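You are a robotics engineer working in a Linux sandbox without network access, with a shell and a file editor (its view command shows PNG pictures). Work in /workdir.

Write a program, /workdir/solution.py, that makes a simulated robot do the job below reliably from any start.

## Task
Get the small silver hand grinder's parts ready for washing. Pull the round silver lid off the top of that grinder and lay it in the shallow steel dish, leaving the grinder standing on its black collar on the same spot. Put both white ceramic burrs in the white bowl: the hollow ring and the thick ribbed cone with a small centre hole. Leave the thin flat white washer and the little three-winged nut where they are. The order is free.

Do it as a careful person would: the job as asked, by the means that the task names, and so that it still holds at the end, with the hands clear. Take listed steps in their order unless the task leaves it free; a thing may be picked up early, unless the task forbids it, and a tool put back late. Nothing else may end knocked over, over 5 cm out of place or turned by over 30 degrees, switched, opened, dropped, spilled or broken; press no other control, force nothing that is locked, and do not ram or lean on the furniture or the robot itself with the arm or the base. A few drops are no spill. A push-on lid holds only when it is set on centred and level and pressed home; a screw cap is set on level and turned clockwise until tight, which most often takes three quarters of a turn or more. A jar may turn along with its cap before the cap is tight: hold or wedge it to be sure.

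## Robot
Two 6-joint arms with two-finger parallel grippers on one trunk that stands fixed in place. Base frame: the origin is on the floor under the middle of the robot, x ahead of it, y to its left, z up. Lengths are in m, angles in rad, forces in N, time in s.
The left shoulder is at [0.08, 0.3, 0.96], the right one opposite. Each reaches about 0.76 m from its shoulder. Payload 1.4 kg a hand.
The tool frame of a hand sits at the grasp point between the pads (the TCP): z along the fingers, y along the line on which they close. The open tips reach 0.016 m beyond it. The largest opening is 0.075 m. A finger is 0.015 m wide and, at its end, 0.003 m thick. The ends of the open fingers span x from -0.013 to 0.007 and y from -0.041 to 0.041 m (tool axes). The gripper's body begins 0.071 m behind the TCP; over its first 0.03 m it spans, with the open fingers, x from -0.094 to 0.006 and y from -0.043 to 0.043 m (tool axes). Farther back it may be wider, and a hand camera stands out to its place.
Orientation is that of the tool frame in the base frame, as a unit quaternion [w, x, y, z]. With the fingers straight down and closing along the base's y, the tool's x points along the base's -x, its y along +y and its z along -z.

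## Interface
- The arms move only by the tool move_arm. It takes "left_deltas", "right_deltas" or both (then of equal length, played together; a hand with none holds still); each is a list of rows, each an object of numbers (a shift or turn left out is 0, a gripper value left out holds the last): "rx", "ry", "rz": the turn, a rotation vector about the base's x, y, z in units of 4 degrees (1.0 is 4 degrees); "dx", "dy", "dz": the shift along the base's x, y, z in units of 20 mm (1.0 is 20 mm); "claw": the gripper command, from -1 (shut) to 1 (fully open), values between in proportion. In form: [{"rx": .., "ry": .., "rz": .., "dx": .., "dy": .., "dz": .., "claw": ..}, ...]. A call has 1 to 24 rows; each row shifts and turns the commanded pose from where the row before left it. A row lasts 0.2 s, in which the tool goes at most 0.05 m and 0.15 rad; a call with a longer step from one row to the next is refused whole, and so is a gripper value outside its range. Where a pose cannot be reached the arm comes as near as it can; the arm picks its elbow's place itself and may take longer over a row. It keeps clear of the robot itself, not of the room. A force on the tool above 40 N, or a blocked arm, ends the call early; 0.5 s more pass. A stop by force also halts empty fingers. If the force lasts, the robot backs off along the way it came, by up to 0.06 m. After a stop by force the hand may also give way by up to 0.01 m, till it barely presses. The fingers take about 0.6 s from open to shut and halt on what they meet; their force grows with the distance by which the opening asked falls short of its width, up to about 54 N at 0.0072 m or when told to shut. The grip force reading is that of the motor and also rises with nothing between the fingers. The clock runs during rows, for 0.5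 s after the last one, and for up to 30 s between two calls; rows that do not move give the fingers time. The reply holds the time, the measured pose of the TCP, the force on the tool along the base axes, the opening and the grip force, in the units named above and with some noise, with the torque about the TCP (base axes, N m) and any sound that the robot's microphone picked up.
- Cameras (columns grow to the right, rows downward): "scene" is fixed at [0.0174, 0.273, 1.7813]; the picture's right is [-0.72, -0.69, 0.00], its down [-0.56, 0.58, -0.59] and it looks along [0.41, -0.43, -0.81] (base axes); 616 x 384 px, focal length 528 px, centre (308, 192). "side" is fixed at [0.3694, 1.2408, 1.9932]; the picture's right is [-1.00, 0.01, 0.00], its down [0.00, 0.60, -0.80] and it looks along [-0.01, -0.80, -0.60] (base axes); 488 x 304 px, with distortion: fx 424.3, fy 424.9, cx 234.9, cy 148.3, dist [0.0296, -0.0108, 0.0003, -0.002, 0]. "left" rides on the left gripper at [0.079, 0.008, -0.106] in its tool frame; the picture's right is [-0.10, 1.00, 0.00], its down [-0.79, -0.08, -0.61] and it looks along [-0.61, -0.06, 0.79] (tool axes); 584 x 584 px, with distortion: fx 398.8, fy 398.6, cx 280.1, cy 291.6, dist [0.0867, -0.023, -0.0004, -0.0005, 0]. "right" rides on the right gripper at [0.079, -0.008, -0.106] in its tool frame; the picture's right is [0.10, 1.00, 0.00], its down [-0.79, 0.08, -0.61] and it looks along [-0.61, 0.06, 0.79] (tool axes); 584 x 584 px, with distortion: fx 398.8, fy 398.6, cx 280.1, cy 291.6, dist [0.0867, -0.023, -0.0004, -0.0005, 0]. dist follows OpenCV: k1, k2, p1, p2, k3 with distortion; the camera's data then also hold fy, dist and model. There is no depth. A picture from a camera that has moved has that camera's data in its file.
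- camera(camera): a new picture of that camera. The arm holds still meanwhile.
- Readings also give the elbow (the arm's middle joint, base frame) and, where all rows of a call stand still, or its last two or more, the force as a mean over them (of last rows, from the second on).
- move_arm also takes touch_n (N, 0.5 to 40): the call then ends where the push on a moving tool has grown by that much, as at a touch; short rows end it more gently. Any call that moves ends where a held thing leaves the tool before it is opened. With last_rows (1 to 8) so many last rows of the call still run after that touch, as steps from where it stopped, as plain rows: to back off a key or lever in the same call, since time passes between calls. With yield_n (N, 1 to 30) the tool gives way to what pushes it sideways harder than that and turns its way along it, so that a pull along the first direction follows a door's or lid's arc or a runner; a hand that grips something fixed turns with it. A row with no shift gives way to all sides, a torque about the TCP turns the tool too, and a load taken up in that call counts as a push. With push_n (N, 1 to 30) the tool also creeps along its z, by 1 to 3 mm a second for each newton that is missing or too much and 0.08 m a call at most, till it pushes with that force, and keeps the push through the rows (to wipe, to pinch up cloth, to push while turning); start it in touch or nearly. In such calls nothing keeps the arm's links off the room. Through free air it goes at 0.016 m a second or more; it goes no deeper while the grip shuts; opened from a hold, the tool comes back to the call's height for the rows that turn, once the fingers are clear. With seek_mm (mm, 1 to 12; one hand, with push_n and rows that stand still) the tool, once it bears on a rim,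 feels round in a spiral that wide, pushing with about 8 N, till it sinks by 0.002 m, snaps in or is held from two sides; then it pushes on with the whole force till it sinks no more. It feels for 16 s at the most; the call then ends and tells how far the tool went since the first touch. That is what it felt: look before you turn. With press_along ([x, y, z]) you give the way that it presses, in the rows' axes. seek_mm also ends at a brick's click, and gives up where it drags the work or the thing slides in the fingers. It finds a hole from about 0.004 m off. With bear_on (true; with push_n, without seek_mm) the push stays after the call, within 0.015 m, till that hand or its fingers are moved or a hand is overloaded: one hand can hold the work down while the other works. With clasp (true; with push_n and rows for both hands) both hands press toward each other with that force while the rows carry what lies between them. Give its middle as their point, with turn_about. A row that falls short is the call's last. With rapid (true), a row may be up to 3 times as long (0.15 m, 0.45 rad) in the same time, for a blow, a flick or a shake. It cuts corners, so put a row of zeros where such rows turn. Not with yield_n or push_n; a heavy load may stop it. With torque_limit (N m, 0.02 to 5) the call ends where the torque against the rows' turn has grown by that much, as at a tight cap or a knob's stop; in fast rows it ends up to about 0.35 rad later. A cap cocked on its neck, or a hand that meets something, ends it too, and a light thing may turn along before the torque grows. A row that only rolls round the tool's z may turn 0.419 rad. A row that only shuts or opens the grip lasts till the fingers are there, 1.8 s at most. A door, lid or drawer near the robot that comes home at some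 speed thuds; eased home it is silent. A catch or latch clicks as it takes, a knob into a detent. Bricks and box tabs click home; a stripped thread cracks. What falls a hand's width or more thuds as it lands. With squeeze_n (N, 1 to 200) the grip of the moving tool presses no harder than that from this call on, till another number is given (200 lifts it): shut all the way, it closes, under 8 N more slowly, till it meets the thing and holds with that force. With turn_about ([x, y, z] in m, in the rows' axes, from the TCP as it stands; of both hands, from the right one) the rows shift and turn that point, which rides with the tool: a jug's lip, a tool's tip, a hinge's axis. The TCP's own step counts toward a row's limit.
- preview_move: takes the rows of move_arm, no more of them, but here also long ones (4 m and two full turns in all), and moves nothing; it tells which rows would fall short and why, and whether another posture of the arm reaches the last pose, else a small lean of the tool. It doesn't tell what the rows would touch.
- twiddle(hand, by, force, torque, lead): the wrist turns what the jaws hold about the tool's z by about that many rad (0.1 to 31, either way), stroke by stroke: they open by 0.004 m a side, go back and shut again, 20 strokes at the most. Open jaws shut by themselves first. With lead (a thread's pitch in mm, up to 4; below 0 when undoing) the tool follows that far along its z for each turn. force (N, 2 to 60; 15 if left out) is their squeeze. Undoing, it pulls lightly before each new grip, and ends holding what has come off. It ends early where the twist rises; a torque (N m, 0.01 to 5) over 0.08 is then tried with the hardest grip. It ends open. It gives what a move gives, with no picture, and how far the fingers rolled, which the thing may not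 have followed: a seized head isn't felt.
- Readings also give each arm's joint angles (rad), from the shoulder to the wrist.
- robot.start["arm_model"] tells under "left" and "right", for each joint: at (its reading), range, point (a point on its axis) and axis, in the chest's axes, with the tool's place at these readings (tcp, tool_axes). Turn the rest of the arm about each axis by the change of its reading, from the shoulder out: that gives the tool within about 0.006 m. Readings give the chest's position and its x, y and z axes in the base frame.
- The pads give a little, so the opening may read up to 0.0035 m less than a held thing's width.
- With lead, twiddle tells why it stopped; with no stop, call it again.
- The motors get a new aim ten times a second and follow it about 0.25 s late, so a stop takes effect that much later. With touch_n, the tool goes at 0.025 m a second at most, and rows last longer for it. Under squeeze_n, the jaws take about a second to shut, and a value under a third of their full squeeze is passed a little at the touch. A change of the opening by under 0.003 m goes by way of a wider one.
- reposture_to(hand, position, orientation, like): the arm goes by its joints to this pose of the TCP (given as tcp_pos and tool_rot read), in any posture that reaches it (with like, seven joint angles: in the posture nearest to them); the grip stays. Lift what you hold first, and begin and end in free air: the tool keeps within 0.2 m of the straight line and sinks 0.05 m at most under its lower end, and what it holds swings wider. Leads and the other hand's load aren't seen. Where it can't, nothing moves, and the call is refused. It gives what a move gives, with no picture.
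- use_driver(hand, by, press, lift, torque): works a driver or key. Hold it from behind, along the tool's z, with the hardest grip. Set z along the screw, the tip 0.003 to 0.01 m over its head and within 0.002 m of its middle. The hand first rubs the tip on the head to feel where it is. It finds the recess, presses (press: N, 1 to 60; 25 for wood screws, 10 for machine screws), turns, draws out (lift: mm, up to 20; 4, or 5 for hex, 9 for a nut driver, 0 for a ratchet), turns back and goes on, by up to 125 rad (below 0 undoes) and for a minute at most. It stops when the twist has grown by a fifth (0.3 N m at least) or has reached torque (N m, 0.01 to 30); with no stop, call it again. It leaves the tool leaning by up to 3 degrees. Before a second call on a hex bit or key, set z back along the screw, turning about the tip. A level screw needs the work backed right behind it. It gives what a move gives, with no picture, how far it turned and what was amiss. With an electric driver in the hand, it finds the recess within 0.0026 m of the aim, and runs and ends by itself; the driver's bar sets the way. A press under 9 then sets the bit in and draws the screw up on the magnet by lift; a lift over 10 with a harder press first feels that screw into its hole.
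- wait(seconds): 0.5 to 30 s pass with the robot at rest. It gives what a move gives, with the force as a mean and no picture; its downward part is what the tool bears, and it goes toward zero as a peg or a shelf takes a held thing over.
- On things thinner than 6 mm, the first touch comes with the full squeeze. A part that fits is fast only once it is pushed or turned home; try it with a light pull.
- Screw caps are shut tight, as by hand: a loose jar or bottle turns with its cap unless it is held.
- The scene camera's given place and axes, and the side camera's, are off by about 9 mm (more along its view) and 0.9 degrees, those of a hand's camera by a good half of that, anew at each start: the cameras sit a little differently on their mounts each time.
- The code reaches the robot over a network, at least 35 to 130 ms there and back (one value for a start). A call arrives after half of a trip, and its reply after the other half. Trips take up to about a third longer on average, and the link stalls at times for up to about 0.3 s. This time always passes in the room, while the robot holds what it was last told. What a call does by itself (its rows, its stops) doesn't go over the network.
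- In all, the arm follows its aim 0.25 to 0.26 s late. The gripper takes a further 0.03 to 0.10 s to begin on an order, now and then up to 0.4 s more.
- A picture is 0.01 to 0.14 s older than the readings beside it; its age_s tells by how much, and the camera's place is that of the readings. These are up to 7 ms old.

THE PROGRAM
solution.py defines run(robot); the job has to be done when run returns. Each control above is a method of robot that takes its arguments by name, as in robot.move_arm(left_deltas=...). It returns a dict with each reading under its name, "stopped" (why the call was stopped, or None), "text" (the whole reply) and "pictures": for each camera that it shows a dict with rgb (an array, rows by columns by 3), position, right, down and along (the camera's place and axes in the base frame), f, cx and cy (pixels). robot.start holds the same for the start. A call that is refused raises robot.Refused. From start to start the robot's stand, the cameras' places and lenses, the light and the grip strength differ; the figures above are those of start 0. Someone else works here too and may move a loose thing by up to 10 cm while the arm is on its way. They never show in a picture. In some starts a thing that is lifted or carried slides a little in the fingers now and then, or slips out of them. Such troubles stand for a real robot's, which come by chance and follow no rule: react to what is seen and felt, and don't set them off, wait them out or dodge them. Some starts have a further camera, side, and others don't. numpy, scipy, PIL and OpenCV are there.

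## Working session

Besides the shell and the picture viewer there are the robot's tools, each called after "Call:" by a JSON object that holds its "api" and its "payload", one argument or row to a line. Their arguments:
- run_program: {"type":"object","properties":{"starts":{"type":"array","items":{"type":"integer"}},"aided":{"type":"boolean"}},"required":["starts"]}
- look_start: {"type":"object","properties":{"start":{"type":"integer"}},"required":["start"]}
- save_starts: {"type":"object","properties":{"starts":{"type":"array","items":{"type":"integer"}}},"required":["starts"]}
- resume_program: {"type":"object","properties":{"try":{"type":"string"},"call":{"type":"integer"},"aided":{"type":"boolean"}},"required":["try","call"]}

Start 0 reads:
time_s: 0.0
left_tcp_pos: [0.303, 0.3024, 1.0321]
left_tool_rot: [-0.008, 0.0, 1.0, 0.003]
left_wrist_force: [-0.1, 0.3, 0.2]
left_moment: [-0.01, 0.02, 0.02]
left_gripper_width: 0.075
left_gripper_force: 0.1
left_joint angles: [-0.005, 0.089, 0.0, 1.527, 1.541, 1.578, -0.005]
left_elbow: [0.1031, 0.3001, 1.2229]
right_tcp_pos: [0.2383, -0.4622, 1.0341]
right_tool_rot: [0.004, -0.001, 1.0, 0.0]
right_wrist_force: [0.8, -0.8, -0.1]
right_moment: [0.01, -0.01, 0.0]
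right_gripper_width: 0.075
right_gripper_force: 0.1
right_joint angles: [-0.632, 0.024, 0.0, 1.585, 1.527, 1.566, -0.634]
right_elbow: [0.0811, -0.316, 1.2241]
chest position: [-0.0, -0.0001, 0.9601]
chest axes: [[1.0, 0.0, 0.0], [0.0, 1.0, 0.0], [0.0, 0.0, 1.0]]
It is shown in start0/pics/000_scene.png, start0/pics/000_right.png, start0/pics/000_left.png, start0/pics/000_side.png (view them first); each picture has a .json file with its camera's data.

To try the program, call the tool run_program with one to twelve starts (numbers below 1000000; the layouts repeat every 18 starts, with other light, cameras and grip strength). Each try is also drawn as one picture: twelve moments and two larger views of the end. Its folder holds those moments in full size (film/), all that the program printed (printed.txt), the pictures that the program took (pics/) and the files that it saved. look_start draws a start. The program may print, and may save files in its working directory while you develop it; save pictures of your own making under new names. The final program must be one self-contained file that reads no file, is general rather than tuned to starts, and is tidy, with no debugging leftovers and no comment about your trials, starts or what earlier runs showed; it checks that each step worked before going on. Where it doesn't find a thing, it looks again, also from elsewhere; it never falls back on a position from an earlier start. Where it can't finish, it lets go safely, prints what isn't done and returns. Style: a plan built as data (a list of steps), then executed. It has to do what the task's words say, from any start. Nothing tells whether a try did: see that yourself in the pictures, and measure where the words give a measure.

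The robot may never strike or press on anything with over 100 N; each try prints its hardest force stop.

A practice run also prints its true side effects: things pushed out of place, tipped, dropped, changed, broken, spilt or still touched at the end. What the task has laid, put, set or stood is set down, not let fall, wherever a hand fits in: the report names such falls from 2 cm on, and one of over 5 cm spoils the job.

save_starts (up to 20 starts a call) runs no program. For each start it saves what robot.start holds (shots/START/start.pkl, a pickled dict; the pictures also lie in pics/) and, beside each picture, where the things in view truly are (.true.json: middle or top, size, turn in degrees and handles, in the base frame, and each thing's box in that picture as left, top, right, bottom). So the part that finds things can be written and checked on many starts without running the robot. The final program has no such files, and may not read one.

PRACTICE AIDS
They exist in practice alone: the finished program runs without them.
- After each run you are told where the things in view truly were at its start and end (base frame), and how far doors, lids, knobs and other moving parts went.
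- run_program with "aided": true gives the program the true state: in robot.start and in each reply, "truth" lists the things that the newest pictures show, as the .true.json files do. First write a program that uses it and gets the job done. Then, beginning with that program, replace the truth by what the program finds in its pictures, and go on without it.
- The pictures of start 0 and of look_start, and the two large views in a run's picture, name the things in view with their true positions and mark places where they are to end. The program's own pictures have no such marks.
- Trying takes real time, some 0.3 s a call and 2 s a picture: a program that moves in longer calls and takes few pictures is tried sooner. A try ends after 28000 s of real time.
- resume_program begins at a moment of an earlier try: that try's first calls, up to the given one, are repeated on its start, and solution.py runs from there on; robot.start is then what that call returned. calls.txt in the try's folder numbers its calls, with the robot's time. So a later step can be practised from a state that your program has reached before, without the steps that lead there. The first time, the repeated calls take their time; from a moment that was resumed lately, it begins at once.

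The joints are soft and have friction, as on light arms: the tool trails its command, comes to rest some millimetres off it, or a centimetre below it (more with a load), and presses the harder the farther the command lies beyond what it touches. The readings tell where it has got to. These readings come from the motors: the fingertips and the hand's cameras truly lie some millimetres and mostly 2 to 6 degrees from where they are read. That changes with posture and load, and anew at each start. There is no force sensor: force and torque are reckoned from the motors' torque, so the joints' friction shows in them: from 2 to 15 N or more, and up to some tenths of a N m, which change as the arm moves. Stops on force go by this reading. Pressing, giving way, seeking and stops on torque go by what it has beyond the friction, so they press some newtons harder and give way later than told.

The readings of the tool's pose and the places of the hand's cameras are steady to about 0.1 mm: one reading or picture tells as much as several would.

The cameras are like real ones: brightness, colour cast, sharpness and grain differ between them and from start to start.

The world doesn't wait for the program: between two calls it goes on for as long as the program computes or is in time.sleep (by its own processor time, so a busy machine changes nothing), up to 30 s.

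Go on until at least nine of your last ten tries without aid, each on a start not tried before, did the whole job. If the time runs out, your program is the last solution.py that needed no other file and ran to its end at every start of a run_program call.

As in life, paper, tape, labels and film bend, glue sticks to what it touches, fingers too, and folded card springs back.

```bash
cd /workdir; ls -laR . | head -50; cat start0/pics/*.json; nproc; free -g; python3 -V; pip list 2>/dev/null
```

```text
.:
total 16
drwxr-xr-x  4 agent agent 4096 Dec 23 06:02 .
drwxr-xr-x 22 root  root  4096 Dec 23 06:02 ..
drwxr-xr-x  2 agent agent 4096 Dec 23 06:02 pics
drwxr-xr-x  3 agent agent 4096 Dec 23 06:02 start0

./pics:
total 8
drwxr-xr-x 2 agent agent 4096 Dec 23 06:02 .
drwxr-xr-x 4 agent agent 4096 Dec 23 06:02 ..

./start0:
total 12
drwxr-xr-x 3 agent agent 4096 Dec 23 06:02 .
drwxr-xr-x 4 agent agent 4096 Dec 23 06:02 ..
drwxr-xr-x 2 agent agent 4096 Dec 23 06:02 pics

./start0/pics:
total 1340
drwxr-xr-x 2 agent agent   4096 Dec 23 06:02 .
drwxr-xr-x 3 agent agent   4096 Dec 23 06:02 ..
-rw-r--r-- 1 agent agent    274 Jan  1  1970 000_left.json
-rw-r--r-- 1 agent agent 345226 Jan  1  1970 000_left.png
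-rw-r--r-- 1 agent agent    274 Jan  1  1970 000_right.json
-rw-r--r-- 1 agent agent 388786 Jan  1  1970 000_right.png
-rw-r--r-- 1 agent agent    197 Jan  1  1970 000_scene.json
-rw-r--r-- 1 agent agent 350331 Jan  1  1970 000_scene.png
-rw-r--r-- 1 agent agent    273 Jan  1  1970 000_side.json
-rw-r--r-- 1 agent agent 256388 Jan  1  1970 000_side.png
{"position": [0.2257, 0.309, 1.1383], "right": [0.0984, 0.9952, 0.0064], "down": [0.7958, -0.0825, 0.6], "along": [0.5975, -0.0538, -0.8001], "f": 398.8, "cx": 280.1, "cy": 291.6, "fy": 398.6, "dist": [0.0867, -0.023, -0.0004, -0.0005, 0], "model": "radial", "age_s": 0.012}{"position": [0.1579, -0.4701, 1.1398], "right": [-0.0995, 0.995, -0.0], "down": [0.7812, 0.0782, 0.6194], "along": [0.6164, 0.0617, -0.7851], "f": 398.8, "cx": 280.1, "cy": 291.6, "fy": 398.6, "dist": [0.0867, -0.023, -0.0004, -0.0005, 0], "model": "radial", "age_s": 0.03}{"position": [0.0174, 0.273, 1.7813], "right": [-0.7217, -0.6922, 0.0], "down": [-0.5588, 0.5826, -0.5902], "along": [0.4085, -0.426, -0.8072], "f": 527.5, "cx": 308.0, "cy": 192.0, "age_s": 0.056}{"position": [0.3694, 1.2408, 1.9932], "right": [-1.0, 0.0072, 0.0], "down": [0.0043, 0.6036, -0.7973], "along": [-0.0057, -0.7973, -0.6036], "f": 424.3, "cx": 234.9, "cy": 148.3, "fy": 424.9, "dist": [0.0296, -0.0108, 0.0003, -0.002, 0], "model": "radial", "age_s": 0.076}2
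               total        used        free      shared  buff/cache   available
Mem:               3           0           3           0           0           3
Swap:              0           0           0
Python 3.13.15
```

View /workdir/start0/pics/000_scene.png

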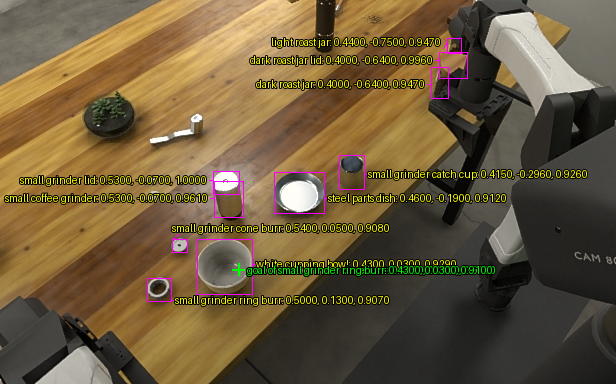

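View /workdir/start0/pics/000_right.png

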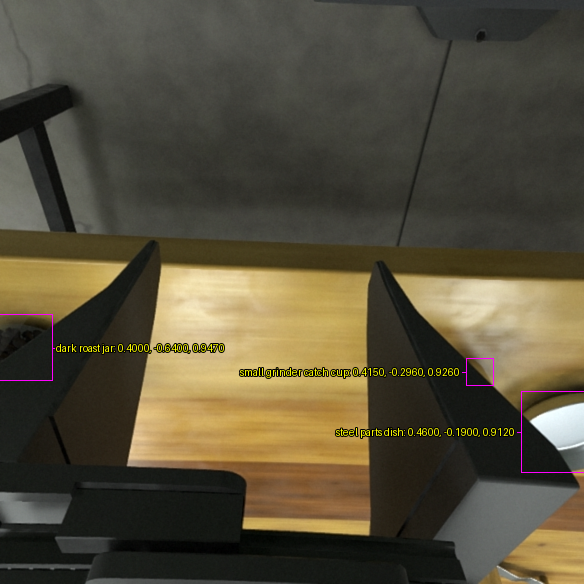

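View /workdir/start0/pics/000_left.png

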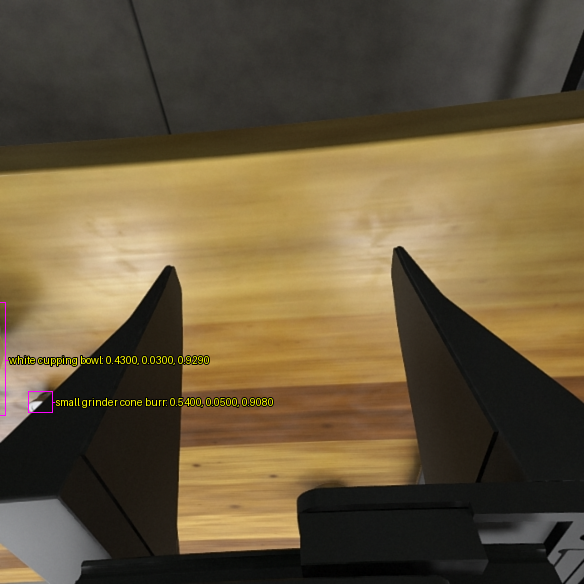

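View /workdir/start0/pics/000_side.png

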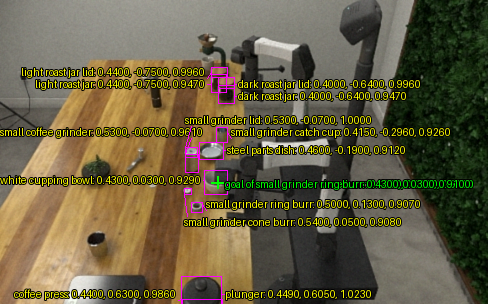

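Call:
{"api": "save_starts", "payload": {
  "starts": [0,1,2,3,4,5,6,7,8,9,10,11,12,13,14,15,16,17]
}}

```text
shots/0: start.pkl, pics/000_scene.true.json, pics/000_right.true.json, pics/000_left.true.json, pics/000_side.true.json
shots/1: start.pkl, pics/000_scene.true.json, pics/000_right.true.json, pics/000_left.true.json, pics/000_side.true.json
shots/2: start.pkl, pics/000_scene.true.json, pics/000_right.true.json, pics/000_left.true.json, pics/000_side.true.json
shots/3: start.pkl, pics/000_scene.true.json, pics/000_right.true.json, pics/000_left.true.json, pics/000_side.true.json
shots/4: start.pkl, pics/000_scene.true.json, pics/000_right.true.json, pics/000_left.true.json, pics/000_side.true.json
shots/5: start.pkl, pics/000_scene.true.json, pics/000_right.true.json, pics/000_left.true.json, pics/000_side.true.json
shots/6: start.pkl, pics/000_scene.true.json, pics/000_right.true.json, pics/000_left.true.json, pics/000_side.true.json
shots/7: start.pkl, pics/000_scene.true.json, pics/000_right.true.json, pics/000_left.true.json, pics/000_side.true.json
shots/8: start.pkl, pics/000_scene.true.json, pics/000_right.true.json, pics/000_left.true.json, pics/000_side.true.json
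shots/9: start.pkl, pics/000_scene.true.json, pics/000_right.true.json, pics/000_left.true.json, pics/000_side.true.json
shots/10: start.pkl, pics/000_scene.true.json, pics/000_right.true.json, pics/000_left.true.json, pics/000_side.true.json
shots/11: start.pkl, pics/000_scene.true.json, pics/000_right.true.json, pics/000_left.true.json, pics/000_side.true.json
shots/12: start.pkl, pics/000_scene.true.json, pics/000_right.true.json, pics/000_left.true.json, pics/000_side.true.json
shots/13: start.pkl, pics/000_scene.true.json, pics/000_right.true.json, pics/000_left.true.json, pics/000_side.true.json
shots/14: start.pkl, pics/000_scene.true.json, pics/000_right.true.json, pics/000_left.true.json, pics/000_side.true.json
shots/15: start.pkl, pics/000_scene.true.json, pics/000_right.true.json, pics/000_left.true.json, pics/000_side.true.json
shots/16: start.pkl, pics/000_scene.true.json, pics/000_right.true.json, pics/000_left.true.json, pics/000_side.true.json
shots/17: start.pkl, pics/000_scene.true.json, pics/000_right.true.json, pics/000_left.true.json, pics/000_side.true.json
```

```bash
cd /workdir; ls shots/0 shots/0/pics shots/1/pics; cat shots/0/pics/000_scene.true.json; echo; python3 -c "
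import pickle,numpy as np
d=pickle.load(open('shots/0/start.pkl','rb'))
def show(x,i=0):
    for k,v in x.items():
        if isinstance(v,dict): print(' '*i+k+':'); show(v,i+2)
        elif isinstance(v,np.ndarray): print(' '*i+k,v.shape,v.dtype, v if v.size<20 else '')
        else: print(' '*i+k,repr(v))
show(d)
"; python3 -c "
import cv2,scipy,numpy,PIL;print(cv2.__version__,scipy.__version__,numpy.__version__,PIL.__version__)"; python3 -c "import matplotlib"; python3 -c "import torch"; python3 -c "import sklearn"; which gcc g++ cc
```

```text
shots/0:
pics
start.pkl

shots/0/pics:
000_left.json
000_left.png
000_left.true.json
000_right.json
000_right.png
000_right.true.json
000_scene.json
000_scene.png
000_scene.true.json
000_side.json
000_side.png
000_side.true.json

shots/1/pics:
000_left.json
000_left.png
000_left.true.json
000_right.json
000_right.png
000_right.true.json
000_scene.json
000_scene.png
000_scene.true.json
000_side.json
000_side.png
000_side.true.json
{"time_s": 0.0, "things": [{"name": "small coffee grinder", "centre": [0.53, -0.07, 0.961], "size": [0.047, 0.047, 0.076], "yaw": 90.0, "tilt": 0, "foot_top_z": [0.923, 0.999], "box": [214, 181, 243, 217]}, {"name": "small grinder cone burr", "centre": [0.54, 0.05, 0.908], "size": [0.028, 0.028, 0.016], "yaw": 90.0, "tilt": 0, "foot_top_z": [0.9, 0.916], "box": [172, 239, 187, 252]}, {"name": "white cupping bowl", "centre": [0.43, 0.03, 0.929], "size": [0.096, 0.094, 0.059], "yaw": 90.0, "tilt": 0, "foot_top_z": [0.9, 0.959], "box": [197, 239, 252, 294]}, {"name": "small grinder ring burr", "centre": [0.5, 0.13, 0.907], "size": [0.038, 0.038, 0.015], "yaw": 90.0, "tilt": 0, "foot_top_z": [0.9, 0.915], "box": [147, 278, 171, 301]}, {"name": "dark roast jar lid", "centre": [0.4, -0.64, 0.996], "size": [0.082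, 0.082, 0.021], "yaw": 90.0, "tilt": 0, "foot_top_z": [0.986, 1.007], "box": [439, 52, 467, 78]}, {"name": "dark roast jar", "centre": [0.4, -0.64, 0.947], "size": [0.08, 0.08, 0.095], "yaw": 90.0, "tilt": 0, "foot_top_z": [0.9, 0.995], "box": [431, 67, 448, 98]}, {"name": "small grinder catch cup", "centre": [0.415, -0.296, 0.926], "size": [0.047, 0.047, 0.052], "yaw": 90.0, "tilt": 0, "foot_top_z": [0.9, 0.952], "box": [339, 155, 364, 189]}, {"name": "plunger", "centre": [0.449, 0.605, 1.023], "size": [0.098, 0.098, 0.202], "yaw": 110.0, "tilt": 0, "foot_top_z": [0.922, 1.124], "handles": [[0.449, 0.605, 1.116]]}, {"name": "coffee press", "centre": [0.44, 0.63, 0.986], "size": [0.154, 0.096, 0.173], "yaw": 110.0, "tilt": 0, "foot_top_z": [0.9, 1.073], "handles": [[0.416, 0.696, 0.995]]}, {"name": "light roast jar lid", "centre": [0.44, -0.75, 0.996], "size": [0.082, 0.082, 0.021], "yaw": 90.0, "tilt": 0, "foot_top_z": [0.986, 1.007]}, {"name": "steel parts dish", "centre": [0.46, -0.19, 0.912], "size": [0.1, 0.098, 0.024], "yaw": 90.0, "tilt": 0, "foot_top_z": [0.9, 0.923], "box": [274, 172, 324, 213]}, {"name": "light roast jar", "centre": [0.44, -0.75, 0.947], "size": [0.08, 0.08, 0.095], "yaw": 90.0, "tilt": 0, "foot_top_z": [0.9, 0.995], "box": [447, 38, 461, 53]}, {"name": "small grinder lid", "centre": [0.53, -0.07, 1.0], "size": [0.047, 0.047, 0.013], "yaw": 90.0, "tilt": 0, "foot_top_z": [0.993, 1.007], "box": [213, 171, 239, 194]}]}
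stopped None
text 'time_s: 0.0\nleft_tcp_pos: [0.303, 0.3024, 1.0321]\nleft_tool_rot: [-0.008, 0.0, 1.0, 0.003]\nleft_wrist_force: [-0.1, 0.3, 0.2]\nleft_moment: [-0.01, 0.02, 0.02]\nleft_gripper_width: 0.075\nleft_gripper_force: 0.1\nleft_joint angles: [-0.005, 0.089, 0.0, 1.527, 1.541, 1.578, -0.005]\nleft_elbow: [0.1031, 0.3001, 1.2229]\nright_tcp_pos: [0.2383, -0.4622, 1.0341]\nright_tool_rot: [0.004, -0.001, 1.0, 0.0]\nright_wrist_force: [0.8, -0.8, -0.1]\nright_moment: [0.01, -0.01, 0.0]\nright_gripper_width: 0.075\nright_gripper_force: 0.1\nright_joint angles: [-0.632, 0.024, 0.0, 1.585, 1.527, 1.566, -0.634]\nright_elbow: [0.0811, -0.316, 1.2241]\nchest position: [-0.0, -0.0001, 0.9601]\nchest axes: [[1.0, 0.0, 0.0], [0.0, 1.0, 0.0], [0.0, 0.0, 1.0]]'
time_s 0.0
left_tcp_pos [0.303, 0.3024, 1.0321]
left_tool_rot [-0.008, 0.0, 1.0, 0.003]
left_wrist_force [-0.1, 0.3, 0.2]
left_moment [-0.01, 0.02, 0.02]
left_gripper_width 0.075
left_gripper_force 0.1
left_joint angles [-0.005, 0.089, 0.0, 1.527, 1.541, 1.578, -0.005]
left_elbow [0.1031, 0.3001, 1.2229]
right_tcp_pos [0.2383, -0.4622, 1.0341]
right_tool_rot [0.004, -0.001, 1.0, 0.0]
right_wrist_force [0.8, -0.8, -0.1]
right_moment [0.01, -0.01, 0.0]
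right_gripper_width 0.075
right_gripper_force 0.1
right_joint angles [-0.632, 0.024, 0.0, 1.585, 1.527, 1.566, -0.634]
right_elbow [0.0811, -0.316, 1.2241]
chest position [-0.0, -0.0001, 0.9601]
chest axes [[1.0, 0.0, 0.0], [0.0, 1.0, 0.0], [0.0, 0.0, 1.0]]
pictures:
  scene:
    position (3,) float64 [0.0174 0.273  1.7813]
    right (3,) float64 [-0.7217 -0.6922  0.    ]
    down (3,) float64 [-0.5588  0.5826 -0.5902]
    along (3,) float64 [ 0.4085 -0.426  -0.8072]
    f 527.5
    cx 308.0
    cy 192.0
    age_s 0.056
    rgb (384, 616, 3) uint8 
  right:
    position (3,) float64 [ 0.1579 -0.4701  1.1398]
    right (3,) float64 [-0.0995  0.995  -0.    ]
    down (3,) float64 [0.7812 0.0782 0.6194]
    along (3,) float64 [ 0.6164  0.0617 -0.7851]
    f 398.8
    cx 280.1
    cy 291.6
    fy 398.6
    dist (5,) float64 [ 0.0867 -0.023  -0.0004 -0.0005  0.    ]
    model 'radial'
    age_s 0.03
    rgb (584, 584, 3) uint8 
  left:
    position (3,) float64 [0.2257 0.309  1.1383]
    right (3,) float64 [0.0984 0.9952 0.0064]
    down (3,) float64 [ 0.7958 -0.0825  0.6   ]
    along (3,) float64 [ 0.5975 -0.0538 -0.8001]
    f 398.8
    cx 280.1
    cy 291.6
    fy 398.6
    dist (5,) float64 [ 0.0867 -0.023  -0.0004 -0.0005  0.    ]
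    model 'radial'
    age_s 0.012
    rgb (584, 584, 3) uint8 
  side:
    position (3,) float64 [0.3694 1.2408 1.9932]
    right (3,) float64 [-1.      0.0072  0.    ]
    down (3,) float64 [ 0.0043  0.6036 -0.7973]
    along (3,) float64 [-0.0057 -0.7973 -0.6036]
    f 424.3
    cx 234.9
    cy 148.3
    fy 424.9
    dist (5,) float64 [ 0.0296 -0.0108  0.0003 -0.002   0.    ]
    model 'radial'
    age_s 0.076
    rgb (304, 488, 3) uint8 
arm_model:
  left:
    at [-0.00454, 0.08884, 0.0, 1.52769, 1.54078, 1.57743, -0.00506]
    range [[-2.58309, 3.01942], [-1.53589, 2.05949], [0.0, 0.0], [0.03491, 3.05433], [-1.53589, 1.53589], [0.03491, 3.10669], [-2.05949, 2.05949]]
    point [[0.06, 0.3, -0.0409], [0.08, 0.3001, 0.0], [0.08, 0.3001, 0.0], [0.1034, 0.3002, 0.263], [0.3509, 0.3013, 0.3117], [0.3892, 0.3015, 0.237], [0.3492, 0.3015, 0.2024]]
    axis [[0.0, 0.0, -1.0], [-0.0045, 1.0, 0.0], [0.0, 0.0, 0.0], [-0.0045, 1.0, 0.0], [-0.0045, 1.0, 0.0], [0.9999, 0.0045, -0.0159], [0.0159, -0.0066, 0.9999]]
    slides [False, False, False, False, False, False, False]
    tcp [0.3031, 0.3024, 0.0721]
    tool_axes [[-0.9999, 0.0005, 0.0159], [0.0006, 1.0, 0.0066], [-0.0159, 0.0066, -0.9999]]
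  right:
    at [-0.63198, 0.02391, 0.0, 1.58389, 1.52681, 1.56626, -0.63425]
    range [[-2.58309, 3.01942], [-1.53589, 2.05949], [0.0, 0.0], [0.03491, 3.05433], [-1.53589, 1.53589], [0.03491, 3.10669], [-2.05949, 2.05949]]
    point [[0.06, -0.3, -0.0409], [0.0762, -0.3118, 0.0], [0.0762, -0.3118, 0.0], [0.0813, -0.3155, 0.2639], [0.2806, -0.4615, 0.3148], [0.3129, -0.4851, 0.2411], [0.2813, -0.4618, 0.2055]]
    axis [[0.0, 0.0, 1.0], [0.5907, 0.8069, 0.0], [0.0, 0.0, 0.0], [0.5907, 0.8069, 0.0], [0.5907, 0.8069, 0.0], [-0.8069, 0.5907, -0.0069], [0.0082, -0.0005, -1.0]]
    slides [False, False, False, False, False, False, False]
    tcp [0.2384, -0.462, 0.0741]
    tool_axes [[-1.0, -0.0023, -0.0082], [-0.0023, 1.0, -0.0005], [0.0082, -0.0005, -1.0]]
4.12.0 1.16.1 2.3.5 12.3.0Traceback (most recent call last):
  File "<string>", line 1, in <module>
    import matplotlib
ModuleNotFoundError: No module named 'matplotlib'
Traceback (most recent call last):
  File "<string>", line 1, in <module>
    import torch
ModuleNotFoundError: No module named 'torch'
Traceback (most recent call last):
  File "<string>", line 1, in <module>
    import sklearn
ModuleNotFoundError: No module named 'sklearn'
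which: no gcc in (/usr/local/sbin:/usr/local/bin:/usr/sbin:/usr/bin:/sbin:/bin)
which: no g++ in (/usr/local/sbin:/usr/local/bin:/usr/sbin:/usr/bin:/sbin:/bin)
which: no cc in (/usr/local/sbin:/usr/local/bin:/usr/sbin:/usr/bin:/sbin:/bin)
```

```bash
cd /workdir; mkdir -p dev; cat > dev/montage.py <<'E'
import pickle,numpy as np,cv2,json,sys,os
def load(s): return pickle.load(open(f'/workdir/shots/{s}/start.pkl','rb'))
def truth(s):
    T={}
    for c in ['scene','side','left','right']:
        p=f'/workdir/shots/{s}/pics/000_{c}.true.json'
        if os.path.exists(p):
            for t in json.load(open(p))['things']:
                if t['name'] not in T: T[t['name']]=t
    return T
if __name__=='__main__':
  for k in range(3):
    ims=[load(s)['pictures']['scene']['rgb'] for s in range(k*6,k*6+6)]
    ims=[cv2.resize(i,(770,480),interpolation=cv2.INTER_CUBIC) for i in ims]
    m=np.vstack([np.hstack(ims[i:i+2]) for i in range(0,6,2)])
    cv2.imwrite(f'/workdir/dev/m{k}.png',m[...,::-1])
  for s in range(18):
    d=load(s);T=truth(s)
    print(s,list(d['pictures']),d['pictures']['scene']['position'],d['pictures']['scene']['along'],d['pictures']['scene']['f'],d['pictures']['scene']['rgb'].shape,d['pictures']['left']['rgb'].shape,d['pictures']['left']['f'],d['left_tcp_pos'],d['right_tcp_pos'],d['chest position'])
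    for n,t in sorted(T.items()): print('    ',n,t['centre'],t['size'],t['yaw'],t['tilt'])
E
python3 dev/montage.py
```

```text
0 ['scene', 'right', 'left', 'side'] [0.0174 0.273  1.7813] [ 0.4085 -0.426  -0.8072] 527.5 (384, 616, 3) (584, 584, 3) 398.8 [0.303, 0.3024, 1.0321] [0.2383, -0.4622, 1.0341] [-0.0, -0.0001, 0.9601]
     coffee press [0.44, 0.63, 0.986] [0.154, 0.096, 0.173] 110.0 0
     dark roast jar [0.4, -0.64, 0.947] [0.08, 0.08, 0.095] 90.0 0
     dark roast jar lid [0.4, -0.64, 0.996] [0.082, 0.082, 0.021] 90.0 0
     light roast jar [0.44, -0.75, 0.947] [0.08, 0.08, 0.095] 90.0 0
     light roast jar lid [0.44, -0.75, 0.996] [0.082, 0.082, 0.021] 90.0 0
     plunger [0.449, 0.605, 1.023] [0.098, 0.098, 0.202] 110.0 0
     small coffee grinder [0.53, -0.07, 0.961] [0.047, 0.047, 0.076] 90.0 0
     small grinder catch cup [0.415, -0.296, 0.926] [0.047, 0.047, 0.052] 90.0 0
     small grinder cone burr [0.54, 0.05, 0.908] [0.028, 0.028, 0.016] 90.0 0
     small grinder lid [0.53, -0.07, 1.0] [0.047, 0.047, 0.013] 90.0 0
     small grinder ring burr [0.5, 0.13, 0.907] [0.038, 0.038, 0.015] 90.0 0
     steel parts dish [0.46, -0.19, 0.912] [0.1, 0.098, 0.024] 90.0 0
     white cupping bowl [0.43, 0.03, 0.929] [0.096, 0.094, 0.059] 90.0 0
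1 ['scene', 'right', 'left', 'side'] [0.0675 0.8504 1.8063] [ 0.3182 -0.6697 -0.671 ] 527.5 (384, 616, 3) (584, 584, 3) 398.8 [0.3074, 0.3002, 0.8858] [0.3065, -0.3004, 0.8847] [0.0, 0.0, 0.96]
     coffee press [0.54, 0.63, 0.986] [0.154, 0.096, 0.173] 110.0 0
     dark roast jar [0.5, -0.64, 0.947] [0.08, 0.08, 0.095] 90.0 0
     dark roast jar lid [0.5, -0.64, 0.996] [0.082, 0.082, 0.021] 90.0 0
     plunger [0.549, 0.605, 1.023] [0.098, 0.098, 0.202] 110.0 0
     small coffee grinder [0.63, -0.07, 0.961] [0.047, 0.047, 0.076] 90.0 0
     small grinder catch cup [0.515, -0.296, 0.926] [0.047, 0.047, 0.052] 90.0 0
     small grinder cone burr [0.64, 0.05, 0.908] [0.028, 0.028, 0.016] 90.0 0
     small grinder lid [0.63, -0.07, 1.0] [0.047, 0.047, 0.013] 90.0 0
     small grinder ring burr [0.6, 0.13, 0.907] [0.038, 0.038, 0.015] 90.0 0
     steel parts dish [0.56, -0.19, 0.912] [0.1, 0.098, 0.024] 90.0 0
     white cupping bowl [0.53, 0.03, 0.929] [0.096, 0.094, 0.059] 90.0 0
2 ['scene', 'right', 'left', 'side'] [ 0.1584 -0.5415  1.6373] [ 0.2792  0.598  -0.7513] 413.7 (384, 616, 3) (584, 584, 3) 398.8 [0.3046, 0.2976, 0.8872] [0.3066, -0.2982, 0.8846] [-0.0001, 0.0001, 0.9601]
     coffee press [0.49, 0.63, 0.986] [0.154, 0.096, 0.173] 110.0 0
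     dark roast jar lid [0.45, -0.64, 0.996] [0.082, 0.082, 0.021] 90.0 0
     plunger [0.499, 0.605, 1.023] [0.098, 0.098, 0.202] 110.0 0
     small coffee grinder [0.58, -0.07, 0.961] [0.047, 0.047, 0.076] 90.0 0
     small grinder catch cup [0.465, -0.296, 0.926] [0.047, 0.047, 0.052] 90.0 0
     small grinder cone burr [0.59, 0.05, 0.908] [0.028, 0.028, 0.016] 90.0 0
     small grinder lid [0.58, -0.07, 1.0] [0.047, 0.047, 0.013] 90.0 0
     small grinder ring burr [0.55, 0.13, 0.907] [0.038, 0.038, 0.015] 90.0 0
     steel parts dish [0.51, -0.19, 0.912] [0.1, 0.098, 0.024] 90.0 0
     white cupping bowl [0.48, 0.03, 0.929] [0.096, 0.094, 0.059] 90.0 0
3 ['scene', 'right', 'left', 'side'] [0.5504 0.9256 1.7212] [-0.1632 -0.7938 -0.5859] 527.5 (384, 616, 3) (584, 584, 3) 398.8 [0.3052, 0.3018, 1.0328] [0.2379, -0.4615, 1.0341] [0.0001, 0.0001, 0.9599]
     coffee press [0.44, 0.63, 0.986] [0.154, 0.096, 0.173] 110.0 0
     dark roast jar [0.4, -0.64, 0.947] [0.08, 0.08, 0.095] 90.0 0
     dark roast jar lid [0.4, -0.64, 0.996] [0.082, 0.082, 0.021] 90.0 0
     light roast jar [0.44, -0.75, 0.947] [0.08, 0.08, 0.095] 90.0 0
     light roast jar lid [0.44, -0.75, 0.996] [0.082, 0.082, 0.021] 90.0 0
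     plunger [0.449, 0.605, 1.023] [0.098, 0.098, 0.202] 110.0 0
     small coffee grinder [0.53, -0.07, 0.961] [0.047, 0.047, 0.076] 90.0 0
     small grinder catch cup [0.415, -0.296, 0.926] [0.047, 0.047, 0.052] 90.0 0
     small grinder cone burr [0.54, 0.05, 0.908] [0.028, 0.028, 0.016] 90.0 0
     small grinder lid [0.53, -0.07, 1.0] [0.047, 0.047, 0.013] 90.0 0
     small grinder ring burr [0.5, 0.13, 0.907] [0.038, 0.038, 0.015] 90.0 0
     steel parts dish [0.46, -0.19, 0.912] [0.1, 0.098, 0.024] 90.0 0
     white cupping bowl [0.43, 0.03, 0.929] [0.096, 0.094, 0.059] 90.0 0
4 ['scene', 'right', 'left', 'side'] [ 0.4775 -0.6102  1.6527] [-0.0164  0.7553 -0.6552] 527.5 (384, 616, 3) (584, 584, 3) 398.8 [0.3051, 0.2999, 0.8864] [0.3064, -0.2988, 0.8844] [-0.0002, -0.0001, 0.96]
     coffee press [0.54, 0.63, 0.986] [0.154, 0.096, 0.173] 110.0 0
     dark roast jar [0.5, -0.64, 0.947] [0.08, 0.08, 0.095] 90.0 0
     dark roast jar lid [0.5, -0.64, 0.996] [0.082, 0.082, 0.021] 90.0 0
     plunger [0.549, 0.605, 1.023] [0.098, 0.098, 0.202] 110.0 0
     small coffee grinder [0.63, -0.07, 0.961] [0.047, 0.047, 0.076] 90.0 0
     small grinder catch cup [0.515, -0.296, 0.926] [0.047, 0.047, 0.052] 90.0 0
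     small grinder cone burr [0.64, 0.05, 0.908] [0.028, 0.028, 0.016] 90.0 0
     small grinder lid [0.63, -0.07, 1.0] [0.047, 0.047, 0.013] 90.0 0
     small grinder ring burr [0.6, 0.13, 0.907] [0.038, 0.038, 0.015] 90.0 0
     steel parts dish [0.56, -0.19, 0.912] [0.1, 0.098, 0.024] 90.0 0
     white cupping bowl [0.53, 0.03, 0.929] [0.096, 0.094, 0.059] 90.0 0
5 ['scene', 'right', 'left', 'side'] [ 0.0095 -0.604   1.9944] [ 0.3158  0.4788 -0.8192] 527.5 (384, 616, 3) (584, 584, 3) 398.8 [0.3061, 0.2976, 0.8848] [0.3063, -0.2976, 0.8844] [0.0001, -0.0, 0.9599]
     coffee press [0.49, 0.63, 0.986] [0.154, 0.096, 0.173] 110.0 0
     dark roast jar [0.45, -0.64, 0.947] [0.08, 0.08, 0.095] 90.0 0
     dark roast jar lid [0.45, -0.64, 0.996] [0.082, 0.082, 0.021] 90.0 0
     plunger [0.499, 0.605, 1.023] [0.098, 0.098, 0.202] 110.0 0
     small coffee grinder [0.58, -0.07, 0.961] [0.047, 0.047, 0.076] 90.0 0
     small grinder catch cup [0.465, -0.296, 0.926] [0.047, 0.047, 0.052] 90.0 0
     small grinder cone burr [0.59, 0.05, 0.908] [0.028, 0.028, 0.016] 90.0 0
     small grinder lid [0.58, -0.07, 1.0] [0.047, 0.047, 0.013] 90.0 0
     small grinder ring burr [0.55, 0.13, 0.907] [0.038, 0.038, 0.015] 90.0 0
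     steel parts dish [0.51, -0.19, 0.912] [0.1, 0.098, 0.024] 90.0 0
     white cupping bowl [0.48, 0.03, 0.929] [0.096, 0.094, 0.059] 90.0 0
6 ['scene', 'right', 'left', 'side'] [3.0000e-04 3.8140e-01 1.7023e+00] [ 0.4333 -0.5422 -0.7199] 527.5 (384, 616, 3) (584, 584, 3) 398.8 [0.3057, 0.2994, 1.0337] [0.2376, -0.4612, 1.0345] [-0.0, -0.0001, 0.9601]
     coffee press [0.44, 0.63, 0.986] [0.154, 0.096, 0.173] 110.0 0
     dark roast jar [0.4, -0.64, 0.947] [0.08, 0.08, 0.095] 90.0 0
     dark roast jar lid [0.4, -0.64, 0.996] [0.082, 0.082, 0.021] 90.0 0
     light roast jar [0.44, -0.75, 0.947] [0.08, 0.08, 0.095] 90.0 0
     light roast jar lid [0.44, -0.75, 0.996] [0.082, 0.082, 0.021] 90.0 0
     small coffee grinder [0.53, -0.07, 0.961] [0.047, 0.047, 0.076] 90.0 0
     small grinder catch cup [0.415, -0.296, 0.926] [0.047, 0.047, 0.052] 90.0 0
     small grinder cone burr [0.54, 0.05, 0.908] [0.028, 0.028, 0.016] 90.0 0
     small grinder lid [0.53, -0.07, 1.0] [0.047, 0.047, 0.013] 90.0 0
     small grinder ring burr [0.5, 0.13, 0.907] [0.038, 0.038, 0.015] 90.0 0
     steel parts dish [0.46, -0.19, 0.912] [0.1, 0.098, 0.024] 90.0 0
     white cupping bowl [0.43, 0.03, 0.929] [0.096, 0.094, 0.059] 90.0 0
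7 ['scene', 'right', 'left', 'side'] [ 0.0269 -0.449   1.6319] [ 0.4477  0.5093 -0.7349] 406.7 (384, 616, 3) (584, 584, 3) 398.8 [0.3072, 0.2984, 0.8856] [0.3074, -0.3, 0.8848] [0.0002, 0.0001, 0.9602]
     coffee press [0.54, 0.63, 0.986] [0.154, 0.096, 0.173] 110.0 0
     dark roast jar [0.5, -0.64, 0.947] [0.08, 0.08, 0.095] 90.0 0
     dark roast jar lid [0.5, -0.64, 0.996] [0.082, 0.082, 0.021] 90.0 0
     plunger [0.549, 0.605, 1.023] [0.098, 0.098, 0.202] 110.0 0
     small coffee grinder [0.63, -0.07, 0.961] [0.047, 0.047, 0.076] 90.0 0
     small grinder catch cup [0.515, -0.296, 0.926] [0.047, 0.047, 0.052] 90.0 0
     small grinder cone burr [0.64, 0.05, 0.908] [0.028, 0.028, 0.016] 90.0 0
     small grinder lid [0.63, -0.07, 1.0] [0.047, 0.047, 0.013] 90.0 0
     small grinder ring burr [0.6, 0.13, 0.907] [0.038, 0.038, 0.015] 90.0 0
     steel parts dish [0.56, -0.19, 0.912] [0.1, 0.098, 0.024] 90.0 0
     white cupping bowl [0.53, 0.03, 0.929] [0.096, 0.094, 0.059] 90.0 0
8 ['scene', 'right', 'left', 'side'] [-0.0063 -0.6055  1.9859] [ 0.3268  0.4826 -0.8126] 527.5 (384, 616, 3) (584, 584, 3) 398.8 [0.3018, 0.2996, 0.8881] [0.3065, -0.2978, 0.8843] [0.0001, -0.0001, 0.9599]
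     coffee press [0.49, 0.63, 0.986] [0.154, 0.096, 0.173] 110.0 0
     dark roast jar [0.45, -0.64, 0.947] [0.08, 0.08, 0.095] 90.0 0
     dark roast jar lid [0.45, -0.64, 0.996] [0.082, 0.082, 0.021] 90.0 0
     plunger [0.499, 0.605, 1.023] [0.098, 0.098, 0.202] 110.0 0
     small coffee grinder [0.58, -0.07, 0.961] [0.047, 0.047, 0.076] 90.0 0
     small grinder catch cup [0.465, -0.296, 0.926] [0.047, 0.047, 0.052] 90.0 0
     small grinder cone burr [0.59, 0.05, 0.908] [0.028, 0.028, 0.016] 90.0 0
     small grinder lid [0.58, -0.07, 1.0] [0.047, 0.047, 0.013] 90.0 0
     small grinder ring burr [0.55, 0.13, 0.907] [0.038, 0.038, 0.015] 90.0 0
     steel parts dish [0.51, -0.19, 0.912] [0.1, 0.098, 0.024] 90.0 0
     white cupping bowl [0.48, 0.03, 0.929] [0.096, 0.094, 0.059] 90.0 0
9 ['scene', 'right', 'left', 'side'] [0.6719 0.6714 1.537 ] [-0.2405 -0.7804 -0.5772] 527.5 (384, 616, 3) (584, 584, 3) 398.8 [0.3058, 0.3004, 0.8851] [0.3063, -0.3018, 0.8847] [-0.0002, 0.0001, 0.9599]
     coffee press [0.54, 0.63, 0.986] [0.154, 0.096, 0.173] 110.0 0
     dark roast jar [0.5, -0.64, 0.947] [0.08, 0.08, 0.095] 90.0 0
     dark roast jar lid [0.5, -0.64, 0.996] [0.082, 0.082, 0.021] 90.0 0
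     plunger [0.549, 0.605, 1.023] [0.098, 0.098, 0.202] 110.0 0
     small coffee grinder [0.63, -0.07, 0.961] [0.047, 0.047, 0.076] 90.0 0
     small grinder catch cup [0.515, -0.296, 0.926] [0.047, 0.047, 0.052] 90.0 0
     small grinder cone burr [0.64, 0.05, 0.908] [0.028, 0.028, 0.016] 90.0 0
     small grinder lid [0.63, -0.07, 1.0] [0.047, 0.047, 0.013] 90.0 0
     small grinder ring burr [0.6, 0.13, 0.907] [0.038, 0.038, 0.015] 90.0 0
     steel parts dish [0.56, -0.19, 0.912] [0.1, 0.098, 0.024] 90.0 0
     white cupping bowl [0.53, 0.03, 0.929] [0.096, 0.094, 0.059] 90.0 0
10 ['scene', 'right', 'left', 'side'] [ 0.2936 -0.567   1.6597] [ 0.1539  0.7319 -0.6638] 527.5 (384, 616, 3) (584, 584, 3) 398.8 [0.3059, 0.3014, 0.884] [0.306, -0.2996, 0.8841] [-0.0002, -0.0, 0.9599]
     coffee press [0.49, 0.63, 0.986] [0.154, 0.096, 0.173] 110.0 0
     dark roast jar [0.45, -0.64, 0.947] [0.08, 0.08, 0.095] 90.0 0
     dark roast jar lid [0.45, -0.64, 0.996] [0.082, 0.082, 0.021] 90.0 0
     plunger [0.499, 0.605, 1.023] [0.098, 0.098, 0.202] 110.0 0
     small coffee grinder [0.58, -0.07, 0.961] [0.047, 0.047, 0.076] 90.0 0
     small grinder catch cup [0.465, -0.296, 0.926] [0.047, 0.047, 0.052] 90.0 0
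     small grinder cone burr [0.59, 0.05, 0.908] [0.028, 0.028, 0.016] 90.0 0
     small grinder lid [0.58, -0.07, 1.0] [0.047, 0.047, 0.013] 90.0 0
     small grinder ring burr [0.55, 0.13, 0.907] [0.038, 0.038, 0.015] 90.0 0
     steel parts dish [0.51, -0.19, 0.912] [0.1, 0.098, 0.024] 90.0 0
     white cupping bowl [0.48, 0.03, 0.929] [0.096, 0.094, 0.059] 90.0 0
11 ['scene', 'right', 'left', 'side'] [0.0314 0.4772 1.6112] [ 0.4572 -0.5345 -0.7108] 403.8 (384, 616, 3) (584, 584, 3) 398.8 [0.3081, 0.2983, 0.8854] [0.3063, -0.3003, 0.8843] [0.0002, 0.0001, 0.96]
     coffee press [0.54, 0.63, 0.986] [0.154, 0.096, 0.173] 110.0 0
     dark roast jar [0.5, -0.64, 0.947] [0.08, 0.08, 0.095] 90.0 0
     dark roast jar lid [0.5, -0.64, 0.996] [0.082, 0.082, 0.021] 90.0 0
     small coffee grinder [0.63, -0.07, 0.961] [0.047, 0.047, 0.076] 90.0 0
     small grinder catch cup [0.515, -0.296, 0.926] [0.047, 0.047, 0.052] 90.0 0
     small grinder cone burr [0.64, 0.05, 0.908] [0.028, 0.028, 0.016] 90.0 0
     small grinder lid [0.63, -0.07, 1.0] [0.047, 0.047, 0.013] 90.0 0
     small grinder ring burr [0.6, 0.13, 0.907] [0.038, 0.038, 0.015] 90.0 0
     steel parts dish [0.56, -0.19, 0.912] [0.1, 0.098, 0.024] 90.0 0
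     white cupping bowl [0.53, 0.03, 0.929] [0.096, 0.094, 0.059] 90.0 0
12 ['scene', 'right', 'left', 'side'] [0.3379 0.7171 1.4727] [ 0.0889 -0.8686 -0.4875] 527.5 (384, 616, 3) (584, 584, 3) 398.8 [0.3021, 0.3022, 0.8866] [0.3066, -0.299, 0.8842] [-0.0001, -0.0001, 0.9599]
     dark roast jar [0.45, -0.64, 0.947] [0.08, 0.08, 0.095] 90.0 0
     dark roast jar lid [0.45, -0.64, 0.996] [0.082, 0.082, 0.021] 90.0 0
     small coffee grinder [0.58, -0.07, 0.961] [0.047, 0.047, 0.076] 90.0 0
     small grinder catch cup [0.465, -0.296, 0.926] [0.047, 0.047, 0.052] 90.0 0
     small grinder cone burr [0.59, 0.05, 0.908] [0.028, 0.028, 0.016] 90.0 0
     small grinder lid [0.58, -0.07, 1.0] [0.047, 0.047, 0.013] 90.0 0
     small grinder ring burr [0.55, 0.13, 0.907] [0.038, 0.038, 0.015] 90.0 0
     steel parts dish [0.51, -0.19, 0.912] [0.1, 0.098, 0.024] 90.0 0
     white cupping bowl [0.48, 0.03, 0.929] [0.096, 0.094, 0.059] 90.0 0
13 ['scene', 'right', 'left', 'side'] [0.6502 0.693  1.5162] [-0.2182 -0.8069 -0.5488] 527.5 (384, 616, 3) (584, 584, 3) 398.8 [0.3079, 0.3009, 0.8856] [0.3061, -0.3, 0.8843] [0.0, 0.0001, 0.96]
     coffee press [0.54, 0.63, 0.986] [0.154, 0.096, 0.173] 110.0 0
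     dark roast jar [0.5, -0.64, 0.947] [0.08, 0.08, 0.095] 90.0 0
     dark roast jar lid [0.5, -0.64, 0.996] [0.082, 0.082, 0.021] 90.0 0
     plunger [0.549, 0.605, 1.023] [0.098, 0.098, 0.202] 110.0 0
     small coffee grinder [0.63, -0.07, 0.961] [0.047, 0.047, 0.076] 90.0 0
     small grinder catch cup [0.515, -0.296, 0.926] [0.047, 0.047, 0.052] 90.0 0
     small grinder cone burr [0.64, 0.05, 0.908] [0.028, 0.028, 0.016] 90.0 0
     small grinder lid [0.63, -0.07, 1.0] [0.047, 0.047, 0.013] 90.0 0
     small grinder ring burr [0.6, 0.13, 0.907] [0.038, 0.038, 0.015] 90.0 0
     steel parts dish [0.56, -0.19, 0.912] [0.1, 0.098, 0.024] 90.0 0
     white cupping bowl [0.53, 0.03, 0.929] [0.096, 0.094, 0.059] 90.0 0
14 ['scene', 'right', 'left', 'side'] [ 0.1125 -0.5492  1.6104] [ 0.3315  0.6109 -0.7189] 410.4 (384, 616, 3) (584, 584, 3) 398.8 [0.3064, 0.2978, 0.8847] [0.3089, -0.3021, 0.8855] [0.0, -0.0, 0.96]
     coffee press [0.49, 0.63, 0.986] [0.154, 0.096, 0.173] 110.0 0
     dark roast jar [0.45, -0.64, 0.947] [0.08, 0.08, 0.095] 90.0 0
     dark roast jar lid [0.45, -0.64, 0.996] [0.082, 0.082, 0.021] 90.0 0
     plunger [0.499, 0.605, 1.023] [0.098, 0.098, 0.202] 110.0 0
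     small coffee grinder [0.58, -0.07, 0.961] [0.047, 0.047, 0.076] 90.0 0
     small grinder catch cup [0.465, -0.296, 0.926] [0.047, 0.047, 0.052] 90.0 0
     small grinder cone burr [0.59, 0.05, 0.908] [0.028, 0.028, 0.016] 90.0 0
     small grinder lid [0.58, -0.07, 1.0] [0.047, 0.047, 0.013] 90.0 0
     small grinder ring burr [0.55, 0.13, 0.907] [0.038, 0.038, 0.015] 90.0 0
     steel parts dish [0.51, -0.19, 0.912] [0.1, 0.098, 0.024] 90.0 0
     white cupping bowl [0.48, 0.03, 0.929] [0.096, 0.094, 0.059] 90.0 0
15 ['scene', 'right', 'left', 'side'] [0.1444 0.5441 1.6328] [ 0.3397 -0.5833 -0.7378] 401.6 (384, 616, 3) (584, 584, 3) 398.8 [0.3064, 0.3026, 0.8852] [0.3065, -0.3015, 0.8847] [-0.0, -0.0, 0.9599]
     coffee press [0.54, 0.63, 0.986] [0.154, 0.096, 0.173] 110.0 0
     dark roast jar [0.5, -0.64, 0.947] [0.08, 0.08, 0.095] 90.0 0
     dark roast jar lid [0.5, -0.64, 0.996] [0.082, 0.082, 0.021] 90.0 0
     plunger [0.549, 0.605, 1.023] [0.098, 0.098, 0.202] 110.0 0
     small coffee grinder [0.63, -0.07, 0.961] [0.047, 0.047, 0.076] 90.0 0
     small grinder catch cup [0.515, -0.296, 0.926] [0.047, 0.047, 0.052] 90.0 0
     small grinder cone burr [0.64, 0.05, 0.908] [0.028, 0.028, 0.016] 90.0 0
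     small grinder lid [0.63, -0.07, 1.0] [0.047, 0.047, 0.013] 90.0 0
     small grinder ring burr [0.6, 0.13, 0.907] [0.038, 0.038, 0.015] 90.0 0
     steel parts dish [0.56, -0.19, 0.912] [0.1, 0.098, 0.024] 90.0 0
     white cupping bowl [0.53, 0.03, 0.929] [0.096, 0.094, 0.059] 90.0 0
16 ['scene', 'right', 'left', 'side'] [ 0.419  -0.5913  1.6498] [-0.006   0.7479 -0.6637] 527.5 (384, 616, 3) (584, 584, 3) 398.8 [0.3078, 0.3017, 0.885] [0.3067, -0.2998, 0.8843] [0.0001, -0.0, 0.9599]
     coffee press [0.49, 0.63, 0.986] [0.154, 0.096, 0.173] 110.0 0
     dark roast jar [0.45, -0.64, 0.947] [0.08, 0.08, 0.095] 90.0 0
     dark roast jar lid [0.45, -0.64, 0.996] [0.082, 0.082, 0.021] 90.0 0
     plunger [0.499, 0.605, 1.023] [0.098, 0.098, 0.202] 110.0 0
     small coffee grinder [0.58, -0.07, 0.961] [0.047, 0.047, 0.076] 90.0 0
     small grinder catch cup [0.465, -0.296, 0.926] [0.047, 0.047, 0.052] 90.0 0
     small grinder cone burr [0.59, 0.05, 0.908] [0.028, 0.028, 0.016] 90.0 0
     small grinder lid [0.58, -0.07, 1.0] [0.047, 0.047, 0.013] 90.0 0
     small grinder ring burr [0.55, 0.13, 0.907] [0.038, 0.038, 0.015] 90.0 0
     steel parts dish [0.51, -0.19, 0.912] [0.1, 0.098, 0.024] 90.0 0
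     white cupping bowl [0.48, 0.03, 0.929] [0.096, 0.094, 0.059] 90.0 0
17 ['scene', 'right', 'left', 'side'] [-0.0603 -0.8497  1.729 ] [ 0.3881  0.6909 -0.61  ] 527.5 (384, 616, 3) (584, 584, 3) 398.8 [0.3059, 0.3019, 0.8839] [0.3056, -0.2999, 0.8839] [0.0, -0.0, 0.9599]
     coffee press [0.49, 0.63, 0.986] [0.154, 0.096, 0.173] 110.0 0
     dark roast jar [0.45, -0.64, 0.947] [0.08, 0.08, 0.095] 90.0 0
     dark roast jar lid [0.45, -0.64, 0.996] [0.082, 0.082, 0.021] 90.0 0
     plunger [0.499, 0.605, 1.023] [0.098, 0.098, 0.202] 110.0 0
     small coffee grinder [0.58, -0.07, 0.961] [0.047, 0.047, 0.076] 90.0 0
     small grinder catch cup [0.465, -0.296, 0.926] [0.047, 0.047, 0.052] 90.0 0
     small grinder cone burr [0.59, 0.05, 0.908] [0.028, 0.028, 0.016] 90.0 0
     small grinder lid [0.58, -0.07, 1.0] [0.047, 0.047, 0.013] 90.0 0
     small grinder ring burr [0.55, 0.13, 0.907] [0.038, 0.038, 0.015] 90.0 0
     steel parts dish [0.51, -0.19, 0.912] [0.1, 0.098, 0.024] 90.0 0
     white cupping bowl [0.48, 0.03, 0.929] [0.096, 0.094, 0.059] 90.0 0
```

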